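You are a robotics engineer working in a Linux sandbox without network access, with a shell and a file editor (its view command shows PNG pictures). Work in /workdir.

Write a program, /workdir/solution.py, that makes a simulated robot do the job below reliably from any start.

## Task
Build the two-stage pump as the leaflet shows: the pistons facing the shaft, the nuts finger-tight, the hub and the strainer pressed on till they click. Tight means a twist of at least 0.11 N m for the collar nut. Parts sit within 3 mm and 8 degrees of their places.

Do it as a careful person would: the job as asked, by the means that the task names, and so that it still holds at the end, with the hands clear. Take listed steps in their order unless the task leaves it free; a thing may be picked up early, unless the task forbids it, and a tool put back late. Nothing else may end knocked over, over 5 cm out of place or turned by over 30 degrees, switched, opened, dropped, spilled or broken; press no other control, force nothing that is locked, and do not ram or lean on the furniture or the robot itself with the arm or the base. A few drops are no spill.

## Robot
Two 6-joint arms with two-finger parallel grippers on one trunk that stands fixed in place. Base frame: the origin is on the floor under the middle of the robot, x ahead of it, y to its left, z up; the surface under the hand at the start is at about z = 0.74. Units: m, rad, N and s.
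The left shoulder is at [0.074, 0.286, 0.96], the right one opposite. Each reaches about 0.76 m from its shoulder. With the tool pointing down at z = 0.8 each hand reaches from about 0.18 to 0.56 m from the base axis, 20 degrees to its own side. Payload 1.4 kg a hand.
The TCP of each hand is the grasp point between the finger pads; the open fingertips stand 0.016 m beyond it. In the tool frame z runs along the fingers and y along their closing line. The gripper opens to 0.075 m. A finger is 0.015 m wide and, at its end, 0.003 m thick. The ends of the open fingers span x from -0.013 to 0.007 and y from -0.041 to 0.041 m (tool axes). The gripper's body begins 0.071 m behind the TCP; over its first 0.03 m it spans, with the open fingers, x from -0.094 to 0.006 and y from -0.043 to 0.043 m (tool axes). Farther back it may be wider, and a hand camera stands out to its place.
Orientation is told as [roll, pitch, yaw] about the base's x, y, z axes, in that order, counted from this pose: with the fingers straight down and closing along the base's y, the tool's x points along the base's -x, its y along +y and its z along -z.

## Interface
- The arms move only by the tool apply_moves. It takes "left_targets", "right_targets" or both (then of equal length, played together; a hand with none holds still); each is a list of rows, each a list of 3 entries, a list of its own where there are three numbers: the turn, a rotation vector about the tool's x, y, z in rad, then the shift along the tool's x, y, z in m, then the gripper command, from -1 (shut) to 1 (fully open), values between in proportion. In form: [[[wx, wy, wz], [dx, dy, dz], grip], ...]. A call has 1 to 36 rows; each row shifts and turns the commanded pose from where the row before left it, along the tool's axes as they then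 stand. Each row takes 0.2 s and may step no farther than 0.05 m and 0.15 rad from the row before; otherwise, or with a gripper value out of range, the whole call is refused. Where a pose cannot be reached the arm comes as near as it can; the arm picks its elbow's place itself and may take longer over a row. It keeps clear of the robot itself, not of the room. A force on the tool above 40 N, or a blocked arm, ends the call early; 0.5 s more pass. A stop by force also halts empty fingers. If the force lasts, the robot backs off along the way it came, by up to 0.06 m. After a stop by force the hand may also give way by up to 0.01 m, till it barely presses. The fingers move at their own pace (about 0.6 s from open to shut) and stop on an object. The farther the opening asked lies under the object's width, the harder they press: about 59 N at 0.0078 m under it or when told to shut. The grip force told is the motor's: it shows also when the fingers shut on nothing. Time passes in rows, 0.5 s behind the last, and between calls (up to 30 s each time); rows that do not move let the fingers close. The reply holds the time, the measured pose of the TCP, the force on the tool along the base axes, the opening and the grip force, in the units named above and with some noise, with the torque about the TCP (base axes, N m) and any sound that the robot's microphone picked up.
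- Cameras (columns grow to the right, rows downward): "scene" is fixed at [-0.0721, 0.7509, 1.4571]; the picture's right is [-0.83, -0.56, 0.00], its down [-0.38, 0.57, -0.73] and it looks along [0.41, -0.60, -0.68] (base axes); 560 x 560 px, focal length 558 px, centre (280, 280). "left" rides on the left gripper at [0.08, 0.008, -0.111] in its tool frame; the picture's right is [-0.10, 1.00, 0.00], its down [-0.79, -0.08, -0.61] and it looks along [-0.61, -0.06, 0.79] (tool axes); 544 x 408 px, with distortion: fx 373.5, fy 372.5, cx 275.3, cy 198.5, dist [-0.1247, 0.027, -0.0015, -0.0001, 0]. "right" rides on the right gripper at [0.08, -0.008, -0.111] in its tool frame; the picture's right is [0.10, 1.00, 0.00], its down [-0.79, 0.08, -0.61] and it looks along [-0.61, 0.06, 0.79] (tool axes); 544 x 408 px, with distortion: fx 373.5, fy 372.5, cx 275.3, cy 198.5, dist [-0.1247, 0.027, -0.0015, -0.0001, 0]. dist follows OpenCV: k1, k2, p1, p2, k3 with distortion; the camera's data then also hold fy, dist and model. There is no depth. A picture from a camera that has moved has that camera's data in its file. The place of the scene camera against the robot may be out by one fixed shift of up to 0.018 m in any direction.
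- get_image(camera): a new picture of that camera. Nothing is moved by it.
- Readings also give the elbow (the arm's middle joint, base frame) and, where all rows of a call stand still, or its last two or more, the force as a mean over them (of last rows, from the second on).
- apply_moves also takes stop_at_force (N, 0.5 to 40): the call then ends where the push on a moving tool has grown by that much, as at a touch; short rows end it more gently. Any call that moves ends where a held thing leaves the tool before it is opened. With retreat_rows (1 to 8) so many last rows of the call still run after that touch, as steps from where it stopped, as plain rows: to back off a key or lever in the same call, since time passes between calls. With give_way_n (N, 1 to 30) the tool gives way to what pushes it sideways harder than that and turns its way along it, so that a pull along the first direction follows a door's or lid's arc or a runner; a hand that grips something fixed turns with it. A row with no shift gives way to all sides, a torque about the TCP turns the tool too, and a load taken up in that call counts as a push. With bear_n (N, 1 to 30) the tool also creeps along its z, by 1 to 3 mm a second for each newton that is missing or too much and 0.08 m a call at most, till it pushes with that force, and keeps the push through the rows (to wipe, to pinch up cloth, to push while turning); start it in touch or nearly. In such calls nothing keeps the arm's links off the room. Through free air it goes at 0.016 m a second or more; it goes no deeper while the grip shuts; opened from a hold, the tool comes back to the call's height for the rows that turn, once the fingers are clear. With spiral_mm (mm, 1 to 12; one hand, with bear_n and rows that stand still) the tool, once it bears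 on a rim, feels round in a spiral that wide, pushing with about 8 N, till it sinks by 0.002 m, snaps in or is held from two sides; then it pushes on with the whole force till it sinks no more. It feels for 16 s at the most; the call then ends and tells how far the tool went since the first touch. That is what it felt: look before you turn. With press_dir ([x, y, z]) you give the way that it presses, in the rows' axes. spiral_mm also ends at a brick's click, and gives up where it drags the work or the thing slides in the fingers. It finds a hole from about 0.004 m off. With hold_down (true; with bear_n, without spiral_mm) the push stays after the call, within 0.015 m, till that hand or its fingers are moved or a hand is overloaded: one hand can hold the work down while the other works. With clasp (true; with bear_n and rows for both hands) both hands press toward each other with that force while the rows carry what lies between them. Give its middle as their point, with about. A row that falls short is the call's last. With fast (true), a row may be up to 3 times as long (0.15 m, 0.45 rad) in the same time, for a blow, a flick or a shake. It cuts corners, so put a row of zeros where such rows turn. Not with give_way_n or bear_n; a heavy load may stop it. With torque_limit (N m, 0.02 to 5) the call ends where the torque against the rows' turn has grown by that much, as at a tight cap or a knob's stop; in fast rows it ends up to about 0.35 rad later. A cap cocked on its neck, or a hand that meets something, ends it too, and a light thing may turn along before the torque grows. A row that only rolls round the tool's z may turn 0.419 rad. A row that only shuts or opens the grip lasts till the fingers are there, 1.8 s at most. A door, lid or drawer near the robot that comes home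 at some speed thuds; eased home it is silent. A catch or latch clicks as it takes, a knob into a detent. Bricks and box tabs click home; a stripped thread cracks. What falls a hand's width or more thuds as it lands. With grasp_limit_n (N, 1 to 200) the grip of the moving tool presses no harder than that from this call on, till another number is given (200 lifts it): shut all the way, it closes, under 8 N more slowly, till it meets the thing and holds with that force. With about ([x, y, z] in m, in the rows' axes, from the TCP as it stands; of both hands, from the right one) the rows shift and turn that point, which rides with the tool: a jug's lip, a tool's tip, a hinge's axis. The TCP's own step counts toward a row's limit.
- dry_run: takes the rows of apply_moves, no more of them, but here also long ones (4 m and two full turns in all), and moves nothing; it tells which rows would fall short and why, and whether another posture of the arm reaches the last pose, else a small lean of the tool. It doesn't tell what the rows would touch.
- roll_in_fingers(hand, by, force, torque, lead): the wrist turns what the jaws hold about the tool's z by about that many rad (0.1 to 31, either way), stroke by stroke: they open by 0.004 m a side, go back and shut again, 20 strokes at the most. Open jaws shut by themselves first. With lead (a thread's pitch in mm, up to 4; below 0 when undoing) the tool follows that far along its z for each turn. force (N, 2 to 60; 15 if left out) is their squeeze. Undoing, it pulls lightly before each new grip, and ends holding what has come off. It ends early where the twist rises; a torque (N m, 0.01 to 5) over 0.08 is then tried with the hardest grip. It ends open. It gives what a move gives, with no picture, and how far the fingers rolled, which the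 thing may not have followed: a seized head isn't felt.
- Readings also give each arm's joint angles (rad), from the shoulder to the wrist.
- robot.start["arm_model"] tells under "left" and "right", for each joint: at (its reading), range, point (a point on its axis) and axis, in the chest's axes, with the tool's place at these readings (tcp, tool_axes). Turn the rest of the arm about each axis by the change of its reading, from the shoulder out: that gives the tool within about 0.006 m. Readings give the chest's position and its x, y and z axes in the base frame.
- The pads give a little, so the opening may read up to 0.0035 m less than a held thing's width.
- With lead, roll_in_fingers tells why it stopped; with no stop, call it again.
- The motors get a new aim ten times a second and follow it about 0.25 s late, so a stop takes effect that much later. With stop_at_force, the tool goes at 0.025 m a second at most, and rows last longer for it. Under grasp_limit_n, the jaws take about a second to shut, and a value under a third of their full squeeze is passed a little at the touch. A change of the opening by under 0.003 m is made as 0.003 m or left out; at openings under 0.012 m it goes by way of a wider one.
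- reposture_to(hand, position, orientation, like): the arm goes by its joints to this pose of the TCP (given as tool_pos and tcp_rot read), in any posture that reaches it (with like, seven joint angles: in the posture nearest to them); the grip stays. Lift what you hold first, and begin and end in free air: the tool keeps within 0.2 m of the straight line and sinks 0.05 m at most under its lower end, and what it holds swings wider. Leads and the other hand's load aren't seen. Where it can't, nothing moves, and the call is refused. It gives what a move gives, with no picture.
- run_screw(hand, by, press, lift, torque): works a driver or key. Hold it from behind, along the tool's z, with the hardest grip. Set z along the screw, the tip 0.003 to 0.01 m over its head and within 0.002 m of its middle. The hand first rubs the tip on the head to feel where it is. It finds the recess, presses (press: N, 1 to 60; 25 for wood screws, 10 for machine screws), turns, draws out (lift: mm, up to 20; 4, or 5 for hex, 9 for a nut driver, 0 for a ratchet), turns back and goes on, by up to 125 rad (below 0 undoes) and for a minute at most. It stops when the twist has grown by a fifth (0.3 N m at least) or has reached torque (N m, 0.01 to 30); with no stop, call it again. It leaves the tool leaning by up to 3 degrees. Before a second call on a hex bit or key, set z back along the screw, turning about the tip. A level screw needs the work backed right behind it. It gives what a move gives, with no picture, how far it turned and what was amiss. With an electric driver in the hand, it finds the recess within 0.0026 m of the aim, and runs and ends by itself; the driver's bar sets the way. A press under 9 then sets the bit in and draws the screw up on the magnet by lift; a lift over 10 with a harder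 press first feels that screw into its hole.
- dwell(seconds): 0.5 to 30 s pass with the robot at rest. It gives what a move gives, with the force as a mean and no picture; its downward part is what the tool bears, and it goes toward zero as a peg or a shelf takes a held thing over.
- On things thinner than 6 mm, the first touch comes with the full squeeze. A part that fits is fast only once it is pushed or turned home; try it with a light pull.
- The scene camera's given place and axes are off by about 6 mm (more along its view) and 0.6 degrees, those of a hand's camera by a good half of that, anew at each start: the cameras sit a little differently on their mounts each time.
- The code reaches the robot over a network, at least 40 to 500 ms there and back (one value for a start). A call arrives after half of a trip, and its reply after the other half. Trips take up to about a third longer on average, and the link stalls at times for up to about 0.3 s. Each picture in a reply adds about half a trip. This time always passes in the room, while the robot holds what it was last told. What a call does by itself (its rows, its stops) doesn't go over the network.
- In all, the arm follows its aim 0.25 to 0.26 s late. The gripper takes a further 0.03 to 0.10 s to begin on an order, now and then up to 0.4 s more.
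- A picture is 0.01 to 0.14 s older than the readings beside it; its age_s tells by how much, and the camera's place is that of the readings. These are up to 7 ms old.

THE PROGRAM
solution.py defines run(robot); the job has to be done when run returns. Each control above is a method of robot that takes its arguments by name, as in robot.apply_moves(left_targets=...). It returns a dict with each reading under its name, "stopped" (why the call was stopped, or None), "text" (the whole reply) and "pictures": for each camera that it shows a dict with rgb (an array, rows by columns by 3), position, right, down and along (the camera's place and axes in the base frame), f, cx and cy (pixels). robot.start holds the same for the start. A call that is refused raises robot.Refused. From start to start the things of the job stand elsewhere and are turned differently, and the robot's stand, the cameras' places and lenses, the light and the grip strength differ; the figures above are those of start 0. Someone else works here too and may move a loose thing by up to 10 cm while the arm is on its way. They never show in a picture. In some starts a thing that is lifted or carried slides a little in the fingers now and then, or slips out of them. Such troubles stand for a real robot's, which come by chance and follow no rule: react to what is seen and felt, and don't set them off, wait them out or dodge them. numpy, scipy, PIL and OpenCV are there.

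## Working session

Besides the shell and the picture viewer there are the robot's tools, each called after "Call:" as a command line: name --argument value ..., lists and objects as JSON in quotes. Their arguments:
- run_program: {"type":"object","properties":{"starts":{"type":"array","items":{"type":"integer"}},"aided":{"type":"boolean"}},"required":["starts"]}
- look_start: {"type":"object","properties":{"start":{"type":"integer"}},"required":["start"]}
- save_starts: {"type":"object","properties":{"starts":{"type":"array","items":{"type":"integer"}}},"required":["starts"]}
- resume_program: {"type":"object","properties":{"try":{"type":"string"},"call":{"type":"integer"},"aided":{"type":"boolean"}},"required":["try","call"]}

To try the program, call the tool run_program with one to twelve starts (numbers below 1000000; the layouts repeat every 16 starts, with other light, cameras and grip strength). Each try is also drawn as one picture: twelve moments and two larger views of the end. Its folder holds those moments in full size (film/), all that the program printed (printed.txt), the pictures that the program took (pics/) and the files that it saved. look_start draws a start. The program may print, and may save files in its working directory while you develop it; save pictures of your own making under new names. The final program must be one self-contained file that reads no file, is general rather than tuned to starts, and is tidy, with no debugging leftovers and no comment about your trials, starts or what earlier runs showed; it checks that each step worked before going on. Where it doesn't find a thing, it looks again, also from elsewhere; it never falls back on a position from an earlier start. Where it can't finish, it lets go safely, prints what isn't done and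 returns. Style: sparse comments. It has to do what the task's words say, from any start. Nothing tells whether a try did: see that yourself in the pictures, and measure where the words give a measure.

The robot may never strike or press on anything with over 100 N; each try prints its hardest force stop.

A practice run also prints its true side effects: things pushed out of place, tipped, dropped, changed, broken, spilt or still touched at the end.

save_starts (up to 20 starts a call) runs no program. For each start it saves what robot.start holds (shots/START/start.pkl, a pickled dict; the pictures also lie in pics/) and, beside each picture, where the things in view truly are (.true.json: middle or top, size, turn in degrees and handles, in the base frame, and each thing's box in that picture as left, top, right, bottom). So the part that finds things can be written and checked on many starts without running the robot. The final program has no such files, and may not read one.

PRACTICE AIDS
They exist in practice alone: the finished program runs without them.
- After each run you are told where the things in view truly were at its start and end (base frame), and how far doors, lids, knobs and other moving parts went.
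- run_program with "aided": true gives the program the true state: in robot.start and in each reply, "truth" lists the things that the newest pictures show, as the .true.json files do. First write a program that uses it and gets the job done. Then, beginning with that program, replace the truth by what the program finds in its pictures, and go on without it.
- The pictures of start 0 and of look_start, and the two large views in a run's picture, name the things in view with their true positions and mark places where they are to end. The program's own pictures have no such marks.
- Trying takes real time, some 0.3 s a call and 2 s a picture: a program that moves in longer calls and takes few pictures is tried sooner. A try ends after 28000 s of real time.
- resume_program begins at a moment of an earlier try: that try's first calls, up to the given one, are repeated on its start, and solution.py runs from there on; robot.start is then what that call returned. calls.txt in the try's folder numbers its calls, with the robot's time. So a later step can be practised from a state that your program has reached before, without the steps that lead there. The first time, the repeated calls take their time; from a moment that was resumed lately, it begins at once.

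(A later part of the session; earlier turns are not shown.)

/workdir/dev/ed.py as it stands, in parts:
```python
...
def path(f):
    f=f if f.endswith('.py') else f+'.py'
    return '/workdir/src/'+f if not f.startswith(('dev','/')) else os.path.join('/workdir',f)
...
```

View /workdir/tmp/v.png

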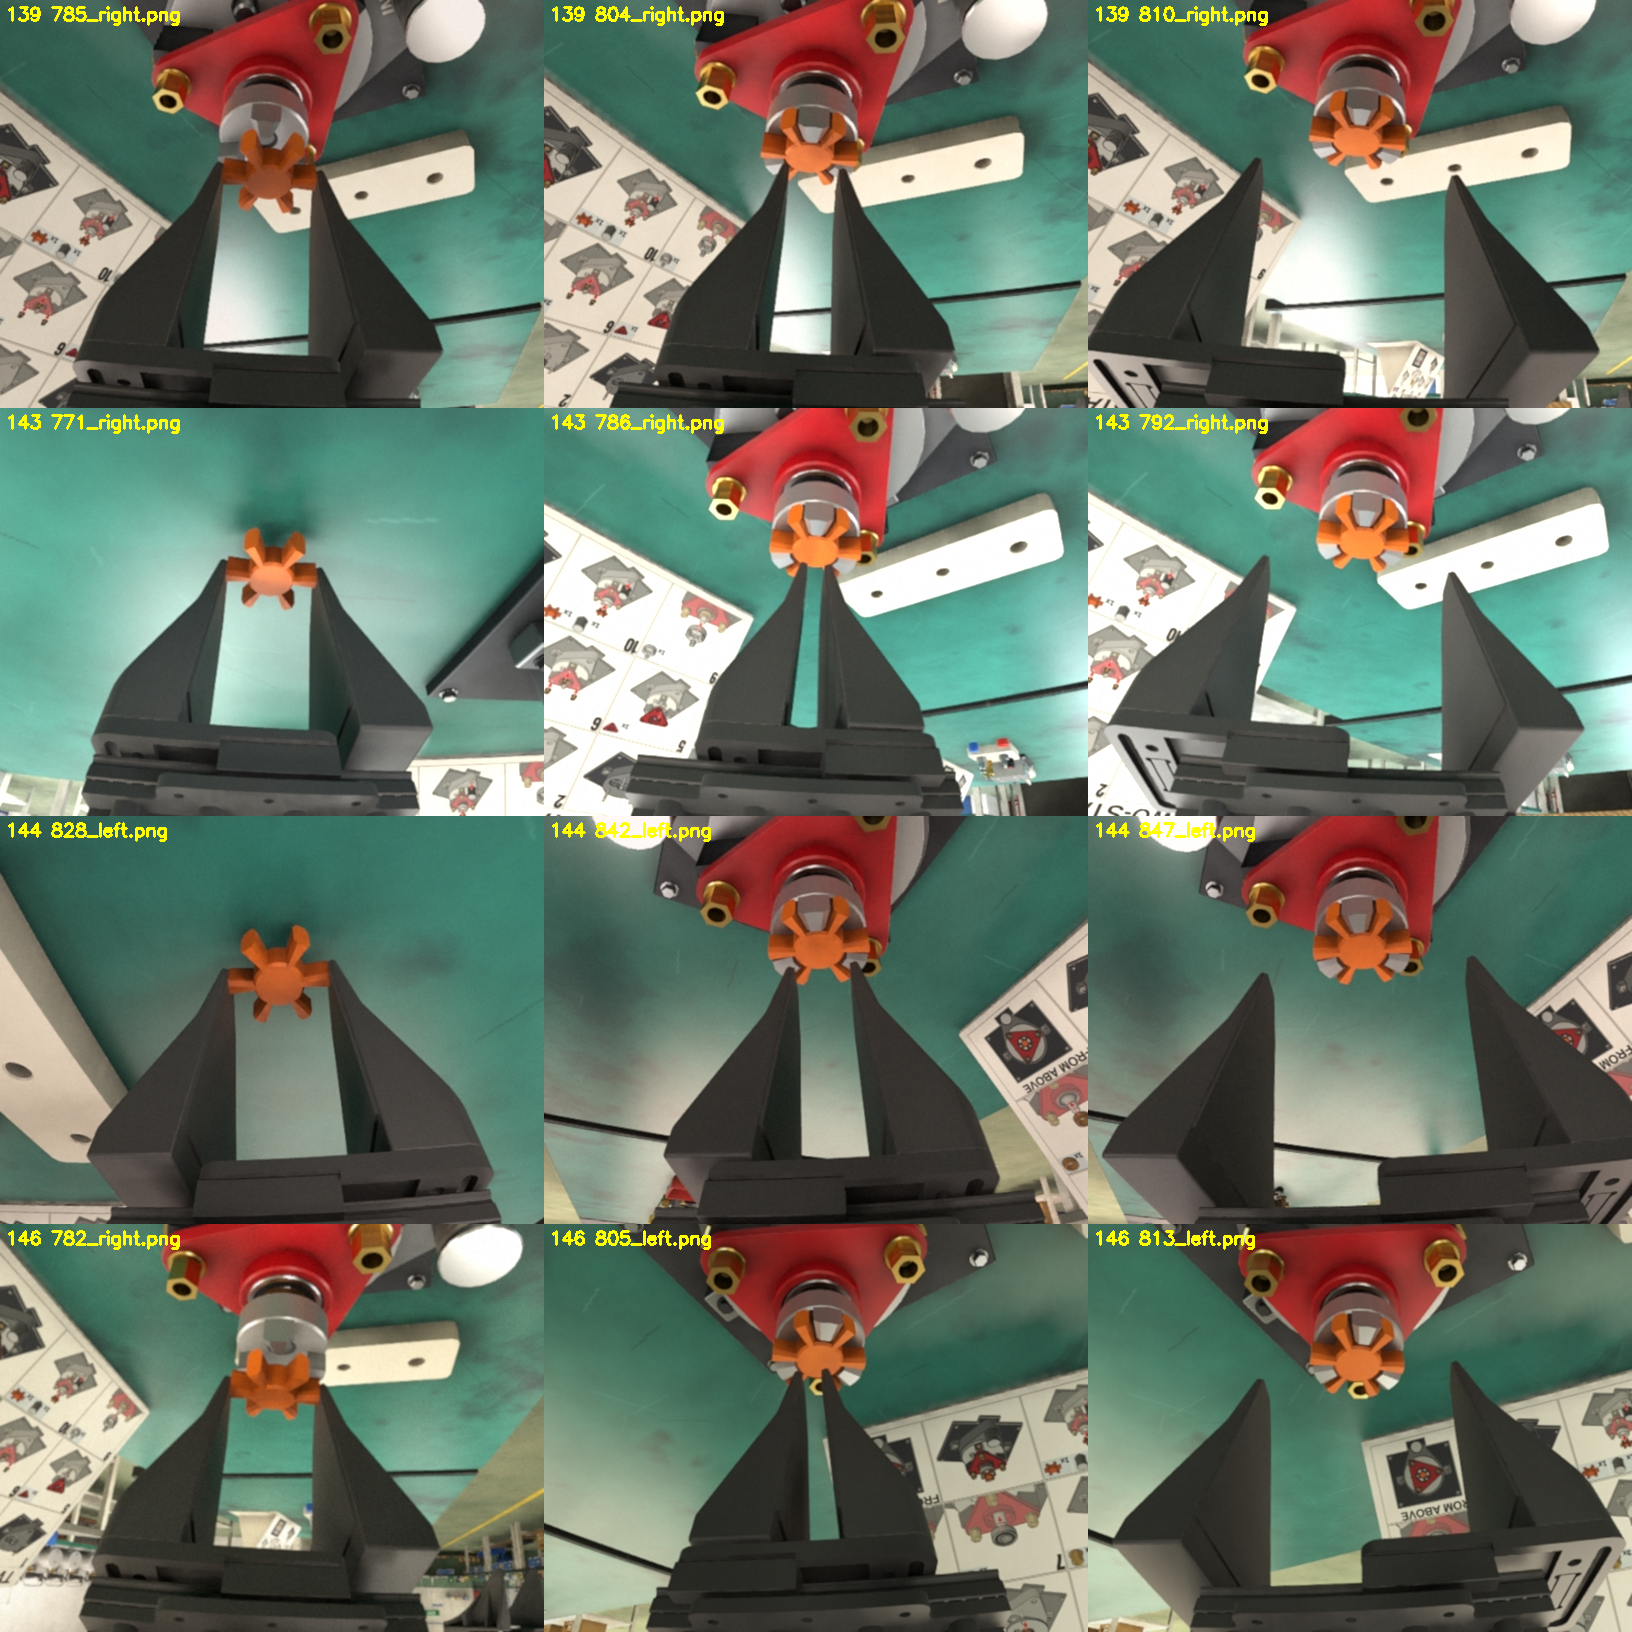

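```bash
cd /workdir; cat src/77_nuts.py; cat src/80_job.py
```

```text
# ---------------------------------------------------------------- running a nut down its stud

THREAD, RUN, TIGHT, NOTCH = 1.25 * MM, 6.6 * MM, 0.22, 15 * DEG
STROKES = [NUT.grips[0].grasps([30 * DEG], pitch * DEG)[0] for pitch in PITCHES + [-12]]


class Spanner:
    """Turns a nut with the fingers, in strokes about the stud. Angles count clockwise from a stroke's beginning."""

    def __init__(self, handler, nut, level):
        self.handler, self.nut, self.level, self.free = handler, nut, level, True

    def choose(self):
        """Picks the arm, its lean and the longest stroke for which it has room."""
        handler, nut = self.handler, self.nut
        others, options = handler.scene.relief([nut]), []
        places = np.array([nut.pose @ flat(yaw=-k * NOTCH) for k in range(24)])
        for arm in handler.arms:
            cost = pose_costs(arm, NUT, places, STROKES, others)
            for notches, price in ((12, 0.0), (8, 0.3), (4, 1.2)):
                worst = np.max([np.roll(cost, -k, 0) for k in range(notches + 1)], 0) + price
                options.append((worst.min(), arm, notches, *np.unravel_index(worst.argmin(), worst.shape)))
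        cost, self.arm, notches, first, grasp = min(options, key=lambda option: option[0])
        if cost == np.inf:
            raise Failure("no hand has room to turn the nut")
        self.sweep, self.grasp, self.yaw = notches * NOTCH, STROKES[grasp], yaw_of(places[first])
        self.angle, self.bias = -first % 4 * NOTCH, np.zeros(3)
        note("spanner", self.arm.side, cost, notches * 15, "pitch", self.grasp.pose[2, 0] / -DEG)  #dbg

    @property
    def height(self):
        return self.nut.pose[2, 3] - self.level

    def tool(self, angle, sunk=0.0):
        x, y, z = self.nut.pose[:3, 3]
        return flat(x, y, max(z - sunk, self.level), self.yaw - angle) @ self.grasp.pose

    def see(self):
        view = self.arm.look()
        self.handler.survey.locate(self.arm, view)
        if not self.handler.see_fitted(self.arm, view, self.nut):
            raise Trouble("the nut isn't seen on its thread")

    def reach(self):
        arm, relief = self.arm, self.handler.scene.relief()
        self.handler.survey.make_way(arm, relief)
        arm.travel(shifted(self.tool(self.angle), Z * 0.017), relief, self.grasp.opening)
        self.see()
        arm.settle(shifted(self.tool(self.angle), Z * 0.014), MM, 3)
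        if arm.sink(self.tool(self.angle), MM) > 3 * MM:
            raise Trouble("the fingers meet something by the nut")
        self.bias = (arm.aim[:3, 3] - arm.pose[:3, 3]) / 2

    def arc(self, start, end, step, sunk=0.0):
        count = int(abs(end - start) / step) + 1
        return [shifted(self.tool(angle, sunk), self.bias) for angle in np.linspace(start, end, count + 1)[1:]]

    def spin(self, turn):
        """Quick strokes, each with a light push, while the nut is still well above its seat."""
        aims, grips = [self.arm.aim], []
        for stroke in range(max(int(turn / self.sweep), 1)):
            sunk = THREAD * (stroke + 1) * self.sweep / math.tau
            fore, back = self.arc(self.angle, self.sweep, 0.425, sunk + 0.5 * MM), self.arc(self.sweep, 0, 0.425, sunk)
            aims += aims[-1:] + fore + 2 * fore[-1:] + back
            grips += [-1] * (len(fore) + 2) + [grip_for(self.grasp.opening)] * (len(back) + 1)
            self.angle = 0.0
        if not self.arm.move(aims[1:], grips, fast=True):
            raise Trouble("the nut doesn't run freely")
        self.bias += self.arm.gap(self.tool(0, sunk))[:3] / 2

    def pull(self):
        """A slow stroke; tells how far it went before the twist stopped it, or 0 if the fingers slip on a fast nut."""
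        arm, start = self.arm, self.angle
        fore = [arm.aim] + self.arc(start, self.sweep, 0.14)
        arm.move(fore, [-1] * len(fore), torque_limit=TIGHT)
        self.angle = self.sweep / 2 + yaw_of(self.tool(self.sweep / 2) @ inv(arm.pose))
        sunk = min(THREAD * (self.angle - start) / math.tau, self.height - 1.6 * MM)
        self.nut.pose = shifted(self.nut.pose, -Z * max(sunk, 0))
        note("  pull", start / DEG, self.angle / DEG, arm.opening * 1e3, np.array(arm.reply[arm.side + "_wrist_torque"]), arm.force, arm.reply["stopped"], sounds(arm))  #dbg
        if arm.opening < 9 * MM:
            arm.open(self.grasp.opening)
            raise Trouble("the fingers have lost the nut")
        if arm.reply[arm.side + "_wrist_torque"][2] > 1.2 * TIGHT:
            return 0.0
        return self.angle - start if "torque" in (arm.reply["stopped"] or "") else np.inf

    def regrip(self):
        start, self.angle = self.angle, wrap(self.angle, 60 * DEG)
        back = [self.arm.aim] + self.arc(start, self.angle, 0.425)
        self.arm.move(back, [grip_for(self.grasp.opening)] * len(back), fast=True)
        self.bias += self.arm.gap(self.tool(self.angle))[:3] / 2

    def finish(self):
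        """Slow strokes till the twist stops two in a row, the second one at once."""
        before = np.inf
        for _ in range(int((3 + max(self.height, 0) / THREAD) * math.tau / self.sweep) + 4):
            went = self.pull()
            if before < np.inf and went < 12 * DEG:
                return True
            before = went
            if self.angle > self.sweep - 20 * DEG:
                self.regrip()
        return False

    def tighten(self):
        self.choose()
        self.reach()
        self.level = max(self.level, self.nut.pose[2, 3] - RUN)
        note("  first", self.height * 1e3, (self.level - self.handler.scene.on_pump(z=86)[2, 3]) * 1e3)  #dbg
        while self.free and (before := self.height) > 2.4 * MM:
            self.free = False
            self.spin(min((before - 1.6 * MM) / THREAD, 2) * math.tau)
            self.see()
            self.free = self.height < before - 0.25 * MM
            note("  spun", self.height * 1e3, self.bias * 1e3, self.arm.reply["time_s"])  #dbg
        tight = self.finish()
        self.arm.open(self.grasp.opening)
        self.see()
        self.arm.shift(Z * 0.017)
        note("  tight", tight, self.height * 1e3)  #dbg
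        if not tight or self.height > 4 * MM:
            raise Trouble("the nut isn't tight on the carrier")
# ---------------------------------------------------------------- the leaflet's steps

STEPS = [IDLER, SHAFT, PLATE, ECCENTRIC, PISTON, PISTON, PISTON, CARRIER, NUT, NUT, NUT,
         BEARING, SPACER, HUB, STRAINER, SPIDER]
SNAPPING = (HUB, STRAINER)
PUSHES = {BEARING: (22, 12), SPIDER: (8, 14), HUB: (22, 30), STRAINER: (12, 30)}  # fingertips' span (mm), force (N)


class Job:
    def __init__(self, robot):
        self.scene = Scene()
        self.arms = [Arm(robot, side, self.scene) for side in ("left", "right")]
        self.survey = Survey(self.arms, self.scene)
        self.planner = Planner(self.arms, self.scene)
        self.handler = Handler(self.survey, self.planner)
        self.done, self.placed, self.spanner, self.considered = 0, None, None, []
        self.mishaps = (Trouble, robot.Refused, ValueError, IndexError, cv2.error)

    def persist(self, action, *arguments):
        """Runs an action, and again after each mishap."""
        for _ in range(10):
            try:
                self.handler.recover()
                return action(*arguments)
            except self.mishaps as trouble:
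                print(f"Trying again: {trouble}.")
                note("TROUBLE", trouble, "" if isinstance(trouble, Trouble) else __import__("traceback").format_exc())  #dbg
                reason = trouble
        raise Failure(reason)

    def seat(self, kind):
        on, fitted = self.scene.on_pump, self.scene.fitted
        if kind is IDLER:
            return Seat(kind, [on(0, -30, 21, yaw) for yaw in turns(30)], 15)
        if kind is SHAFT:
            mesh = 18 * DEG - yaw_of(inv(self.scene.pump) @ fitted(IDLER)[0].pose)
            return Seat(kind, [on(0, 0, 21, mesh + yaw) for yaw in turns(36)], 15, anchor=fitted(IDLER)[0])
        if kind is PLATE:
            return Seat(kind, [on(0, 0, 45.8)], 49.4)
        shaft = (fitted(SHAFT) + [Part(SHAFT, on(z=21))])[0]
        if kind is ECCENTRIC:
            return Seat(kind, [shaft.pose @ flat(1.5 * MM, 0, 42.6 * MM, yaw) for yaw in turns(36)], 13, anchor=shaft)
        if kind is PISTON:
            angle = STUDS[::-1][len(fitted(kind))]
            return Seat(kind, [on(*polar(STUD_RING, angle), 52.8, angle)], 42.4, 0.3)
        if kind is CARRIER:
            return Seat(kind, [on(0, 0, 78.7, yaw) for yaw in turns(120)], 17)
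        if kind is NUT:
            angle = STUDS[::-1][len(fitted(kind))]
            return Seat(kind, [on(*polar(STUD_RING, angle), 86, yaw) for yaw in turns(15)], 9, 5)
        if kind is STRAINER:
            return Seat(kind, [on(-88, 0, 32.6, yaw) for yaw in turns(15)], 13, 4)
        if kind is SPIDER:
            hub = (fitted(HUB) + [Part(HUB, on(z=107))])[0]
            return Seat(kind, [hub.pose @ flat(0, 0, 13 * MM, yaw) for yaw in turns(60)], 12, 5, 5, hub)
        level, *travel = {BEARING: (65.3, 22.6, 10, 9), SPACER: (76.2, 11.5), HUB: (86, 14, 6)}[kind]
        return Seat(kind, [shaft.pose @ flat(0, 0, level * MM, yaw) for yaw in turns(15)], *travel, anchor=shaft)

    def gather(self):
        """Fetches the parts that the growing pump would shut in; each is considered once."""
        while parts := [part for part in self.scene.loose() if part not in self.considered]:
            self.considered.append(parts[0])
            with contextlib.suppress(Failure):
                self.persist(self.bring_near, parts[0])

    def bring_near(self, part):
        if part in self.scene.loose() and self.planner.shut_in(part):
            note("GATHER", part.kind.name)  #dbg
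            self.handler.fetch(self.seat(part.kind), [part])

    def notches(self, arm, poses):
        """By how many notches the hand can turn the held nut clockwise from each of the poses."""
        places = np.array([pose @ flat(yaw=-k * NOTCH) for pose in poses for k in range(1, 9)])
        cost = pose_costs(arm, NUT, places, [Grasp(inv(arm.hold), 0.013, 0.021)], self.scene.relief([arm.load]))
        return np.cumprod(cost.reshape(-1, 8) < 6, 1).sum(1)

    def start_thread(self, arm, seat, start):
        """Sets the nut on its stud and turns it as far as the hand easily goes; gives its pose once it holds."""
        handler = self.handler
        for _ in range(3):
            if plan := self.planner.place(arm, seat.goals, -0.4 * np.minimum(self.notches(arm, seat.goals), 6)):
                start = plan.goal
            goal = handler.insert(arm, seat, start)
            slide = gaps(goal[None], (arm.pose @ arm.hold)[None])[0, :3] * [1, 1, 0]
            if norm(slide) > 2.5 * MM:
                arm.shift(slide)
                arm.press(6, 0.003)
                note("  slid", handler.height(arm, goal) * 1e3, gaps(goal[None], (arm.pose @ arm.hold)[None])[0] * 1e3, arm.force)  #dbg
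            if count := self.notches(arm, [arm.pose @ arm.hold])[0]:
                arm.move([turned(arm.aim, -Z * (k + 1) * NOTCH, goal[:3, 3]) for k in range(count)], torque_limit=TIGHT)
            pose = flat(*goal[:2, 3], goal[2, 3] + handler.height(arm, goal), yaw_of(arm.pose @ arm.hold))
            if arm.tug():
                return pose
            arm.rise(0.012)
            arm.check_load()
            handler.see_held(arm, arm.look(), loose=True)
        raise Trouble("the nut doesn't take the thread")

    def install(self, kind):
        """Puts a part in its place; gives it and the arm that did."""
        handler, seat = self.handler, self.seat(kind)
        plan = handler.fetch(seat)
        arm, part = plan.arm, plan.part
        self.scene.clicked = False
        goal = (self.start_thread if kind is NUT else handler.insert)(arm, seat, plan.goal)
        for force in (28, 30, 30) if kind in SNAPPING else () if kind is NUT else (10,):
            arm.press(force, 0.01 * (kind in SNAPPING))
            note("  home", handler.height(arm, goal) * 1e3, arm.force, sounds(arm))  #dbg
            if self.scene.clicked:
                break
        if kind in SNAPPING and not self.scene.clicked:
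            arm.relax()
            handler.see_held(arm, arm.look(), loose=True)
            if handler.height(arm, goal) > 7 * MM:
                raise Trouble(f"the {kind.name} stands on the rim of its place")
        handler.release(arm, kind in SNAPPING and self.scene.clicked)
        part.pose, part.fitted = goal, True
        self.scene.astray.clear()
        self.scene.sort_out()
        return part, arm

    def step(self, kind):
        """Fits one part; after a mishap it goes on from where things stand."""
        handler = self.handler
        if not (self.placed and self.placed[0].fitted and handler.inspect(*self.placed)):
            self.placed = self.install(kind)
            self.spanner = Spanner(handler, self.placed[0], self.scene.on_pump(z=86)[2, 3]) if kind is NUT else None
        part, arm = self.placed
        if kind is NUT:
            self.spanner.tighten()
        else:
            if kind in PUSHES and not (kind in SNAPPING and self.scene.clicked):
                arm = handler.push(part, *PUSHES[kind])
            if not handler.inspect(part, arm):
                raise Trouble(f"the {kind.name} isn't in its place")
            if kind in SNAPPING and not self.scene.clicked:
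                raise Trouble(f"the {kind.name} hasn't clicked")
        self.done, self.placed = self.done + 1, None

    def build(self):
        self.survey.calibrate()
        self.survey.find_parts()
        for kind in STEPS:
            self.gather()
            self.persist(self.step, kind)

    def clear_off(self):
        """Lets go of everything and takes both hands away from the work."""
        for arm in self.arms:
            for way in (self.handler.put_aside, self.handler.let_go):
                if arm.load and arm.holding:
                    with contextlib.suppress(*self.mishaps):
                        way(arm)
            arm.load = None
        for arm in self.arms:
            for relief in [self.survey.cover()] + ([self.scene.relief()] if self.scene.parts else []):
                with contextlib.suppress(*self.mishaps):
                    self.survey.park(arm, relief)


def run(robot):
    job = Job(robot)
    job = dbg_start(job)  #dbg
    try:
        job.build()
        print("The pump is built.")
    except (Failure, *job.mishaps) as reason:
        print(f"Stopped: {reason}. Not done: {', '.join(kind.name for kind in STEPS[job.done:])}.")
    finally:
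        job.clear_off()
```

```bash
cd /workdir; for s in 147 149 150; do echo == $s; cat runs/056_start$s/printed.txt; grep -n "roll_in" runs/056_start$s/calls.txt | cut -d: -f2 | tr '\n' ';'; echo; done; for s in 139 143 144; do grep -n "roll_in" runs/056_start$s/calls.txt | head -1; done
```

```text
== 147
Trying again: the left arm didn't arrive.
Trying again: the left arm can't reach there.
Trying again: the right arm can't reach there.
Trying again: the left arm can't reach there.
Trying again: the fingers meet something by the shaft bearing.
The pump is built.

== 149
Trying again: the left arm can't reach there.
Trying again: the right arm can't reach there.
Trying again: the collar nut isn't seen in the hand.
The pump is built.

== 150
Trying again: the piston element has slipped out.
Trying again: the fingers miss the piston element.
Trying again: the nut isn't seen on its thread.
The pump is built.
```

```bash
cd /workdir; cat > /tmp/sheet.py <<'P'
import cv2,glob,numpy as np,os,sys
run,a,b=sys.argv[1],int(sys.argv[2]),int(sys.argv[3]); sc=float(sys.argv[4]) if len(sys.argv)>4 else .4; n=int(sys.argv[5]) if len(sys.argv)>5 else 8
num=lambda p:int(os.path.basename(p).split('_')[0])
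f=[p for p in sorted(glob.glob(f'/workdir/runs/{run}/pics/*.png'),key=num) if a<=num(p)<=b]
ims=[]
for p in f:
    im=cv2.resize(cv2.imread(p),(int(544*sc),int(408*sc)),interpolation=cv2.INTER_AREA); cv2.putText(im,os.path.basename(p)[:-4],(3,14),0,0.45,(0,255,255),1); ims.append(im)
while len(ims)%n: ims.append(ims[0]*0)
cv2.imwrite('/workdir/tmp/v.png',np.vstack([np.hstack(ims[i:i+n]) for i in range(0,len(ims),n)])); print(len(f))
P
python /tmp/sheet.py 056_start150 480 730 .36 9
```

```text
40
```

View /workdir/tmp/v.png

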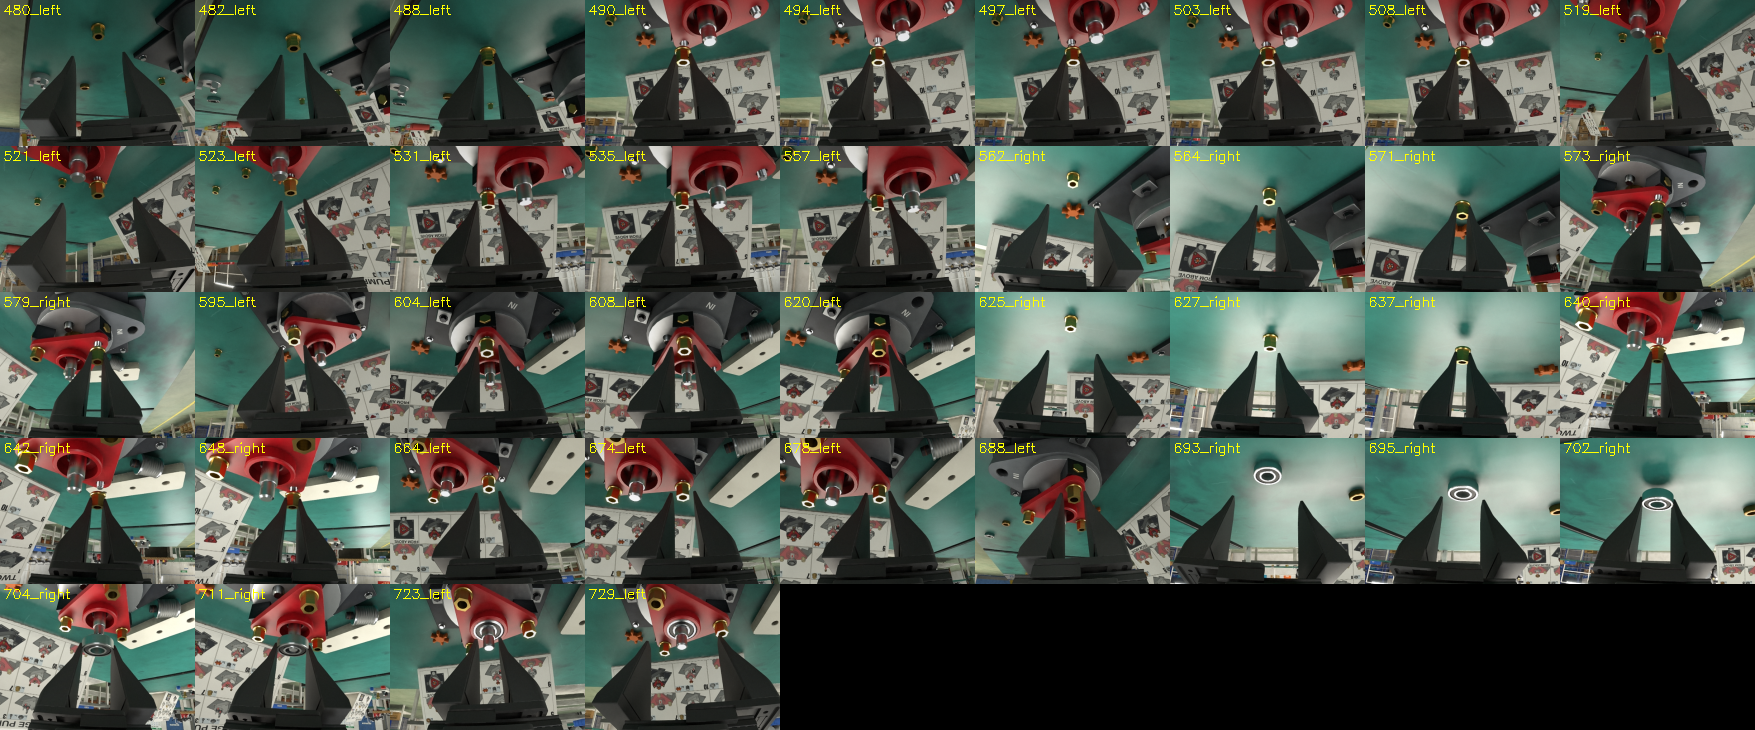

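```bash
cd /workdir; python - <<'P'
import cv2,glob,numpy as np,os
num=lambda p:int(os.path.basename(p).split('_')[0])
rows=[]
for s in (139,143,144):
    f=[p for p in sorted(glob.glob(f'runs/056_start{s}/pics/*.png'),key=num) if 'scene' not in p]
    def red(p):
        im=cv2.imread(p).astype(int)[60:300,150:400]; return ((im[...,2]>1.9*im[...,1])&(im[...,2]>1.9*im[...,0])&(im[...,2]>80)).mean()
    k=next(i for i,p in enumerate(f) if num(p)>330 and red(p)>0.12)
    ims=[]
    for p in (f[k-3],f[k-2],f[k-1]):
        im=cv2.imread(p); cv2.putText(im,f'{s} {os.path.basename(p)}',(5,20),0,0.6,(0,255,255),2); ims.append(im)
    rows.append(np.hstack(ims))
cv2.imwrite('tmp/v.png',np.vstack(rows))
P
```

```text
(no output)
```

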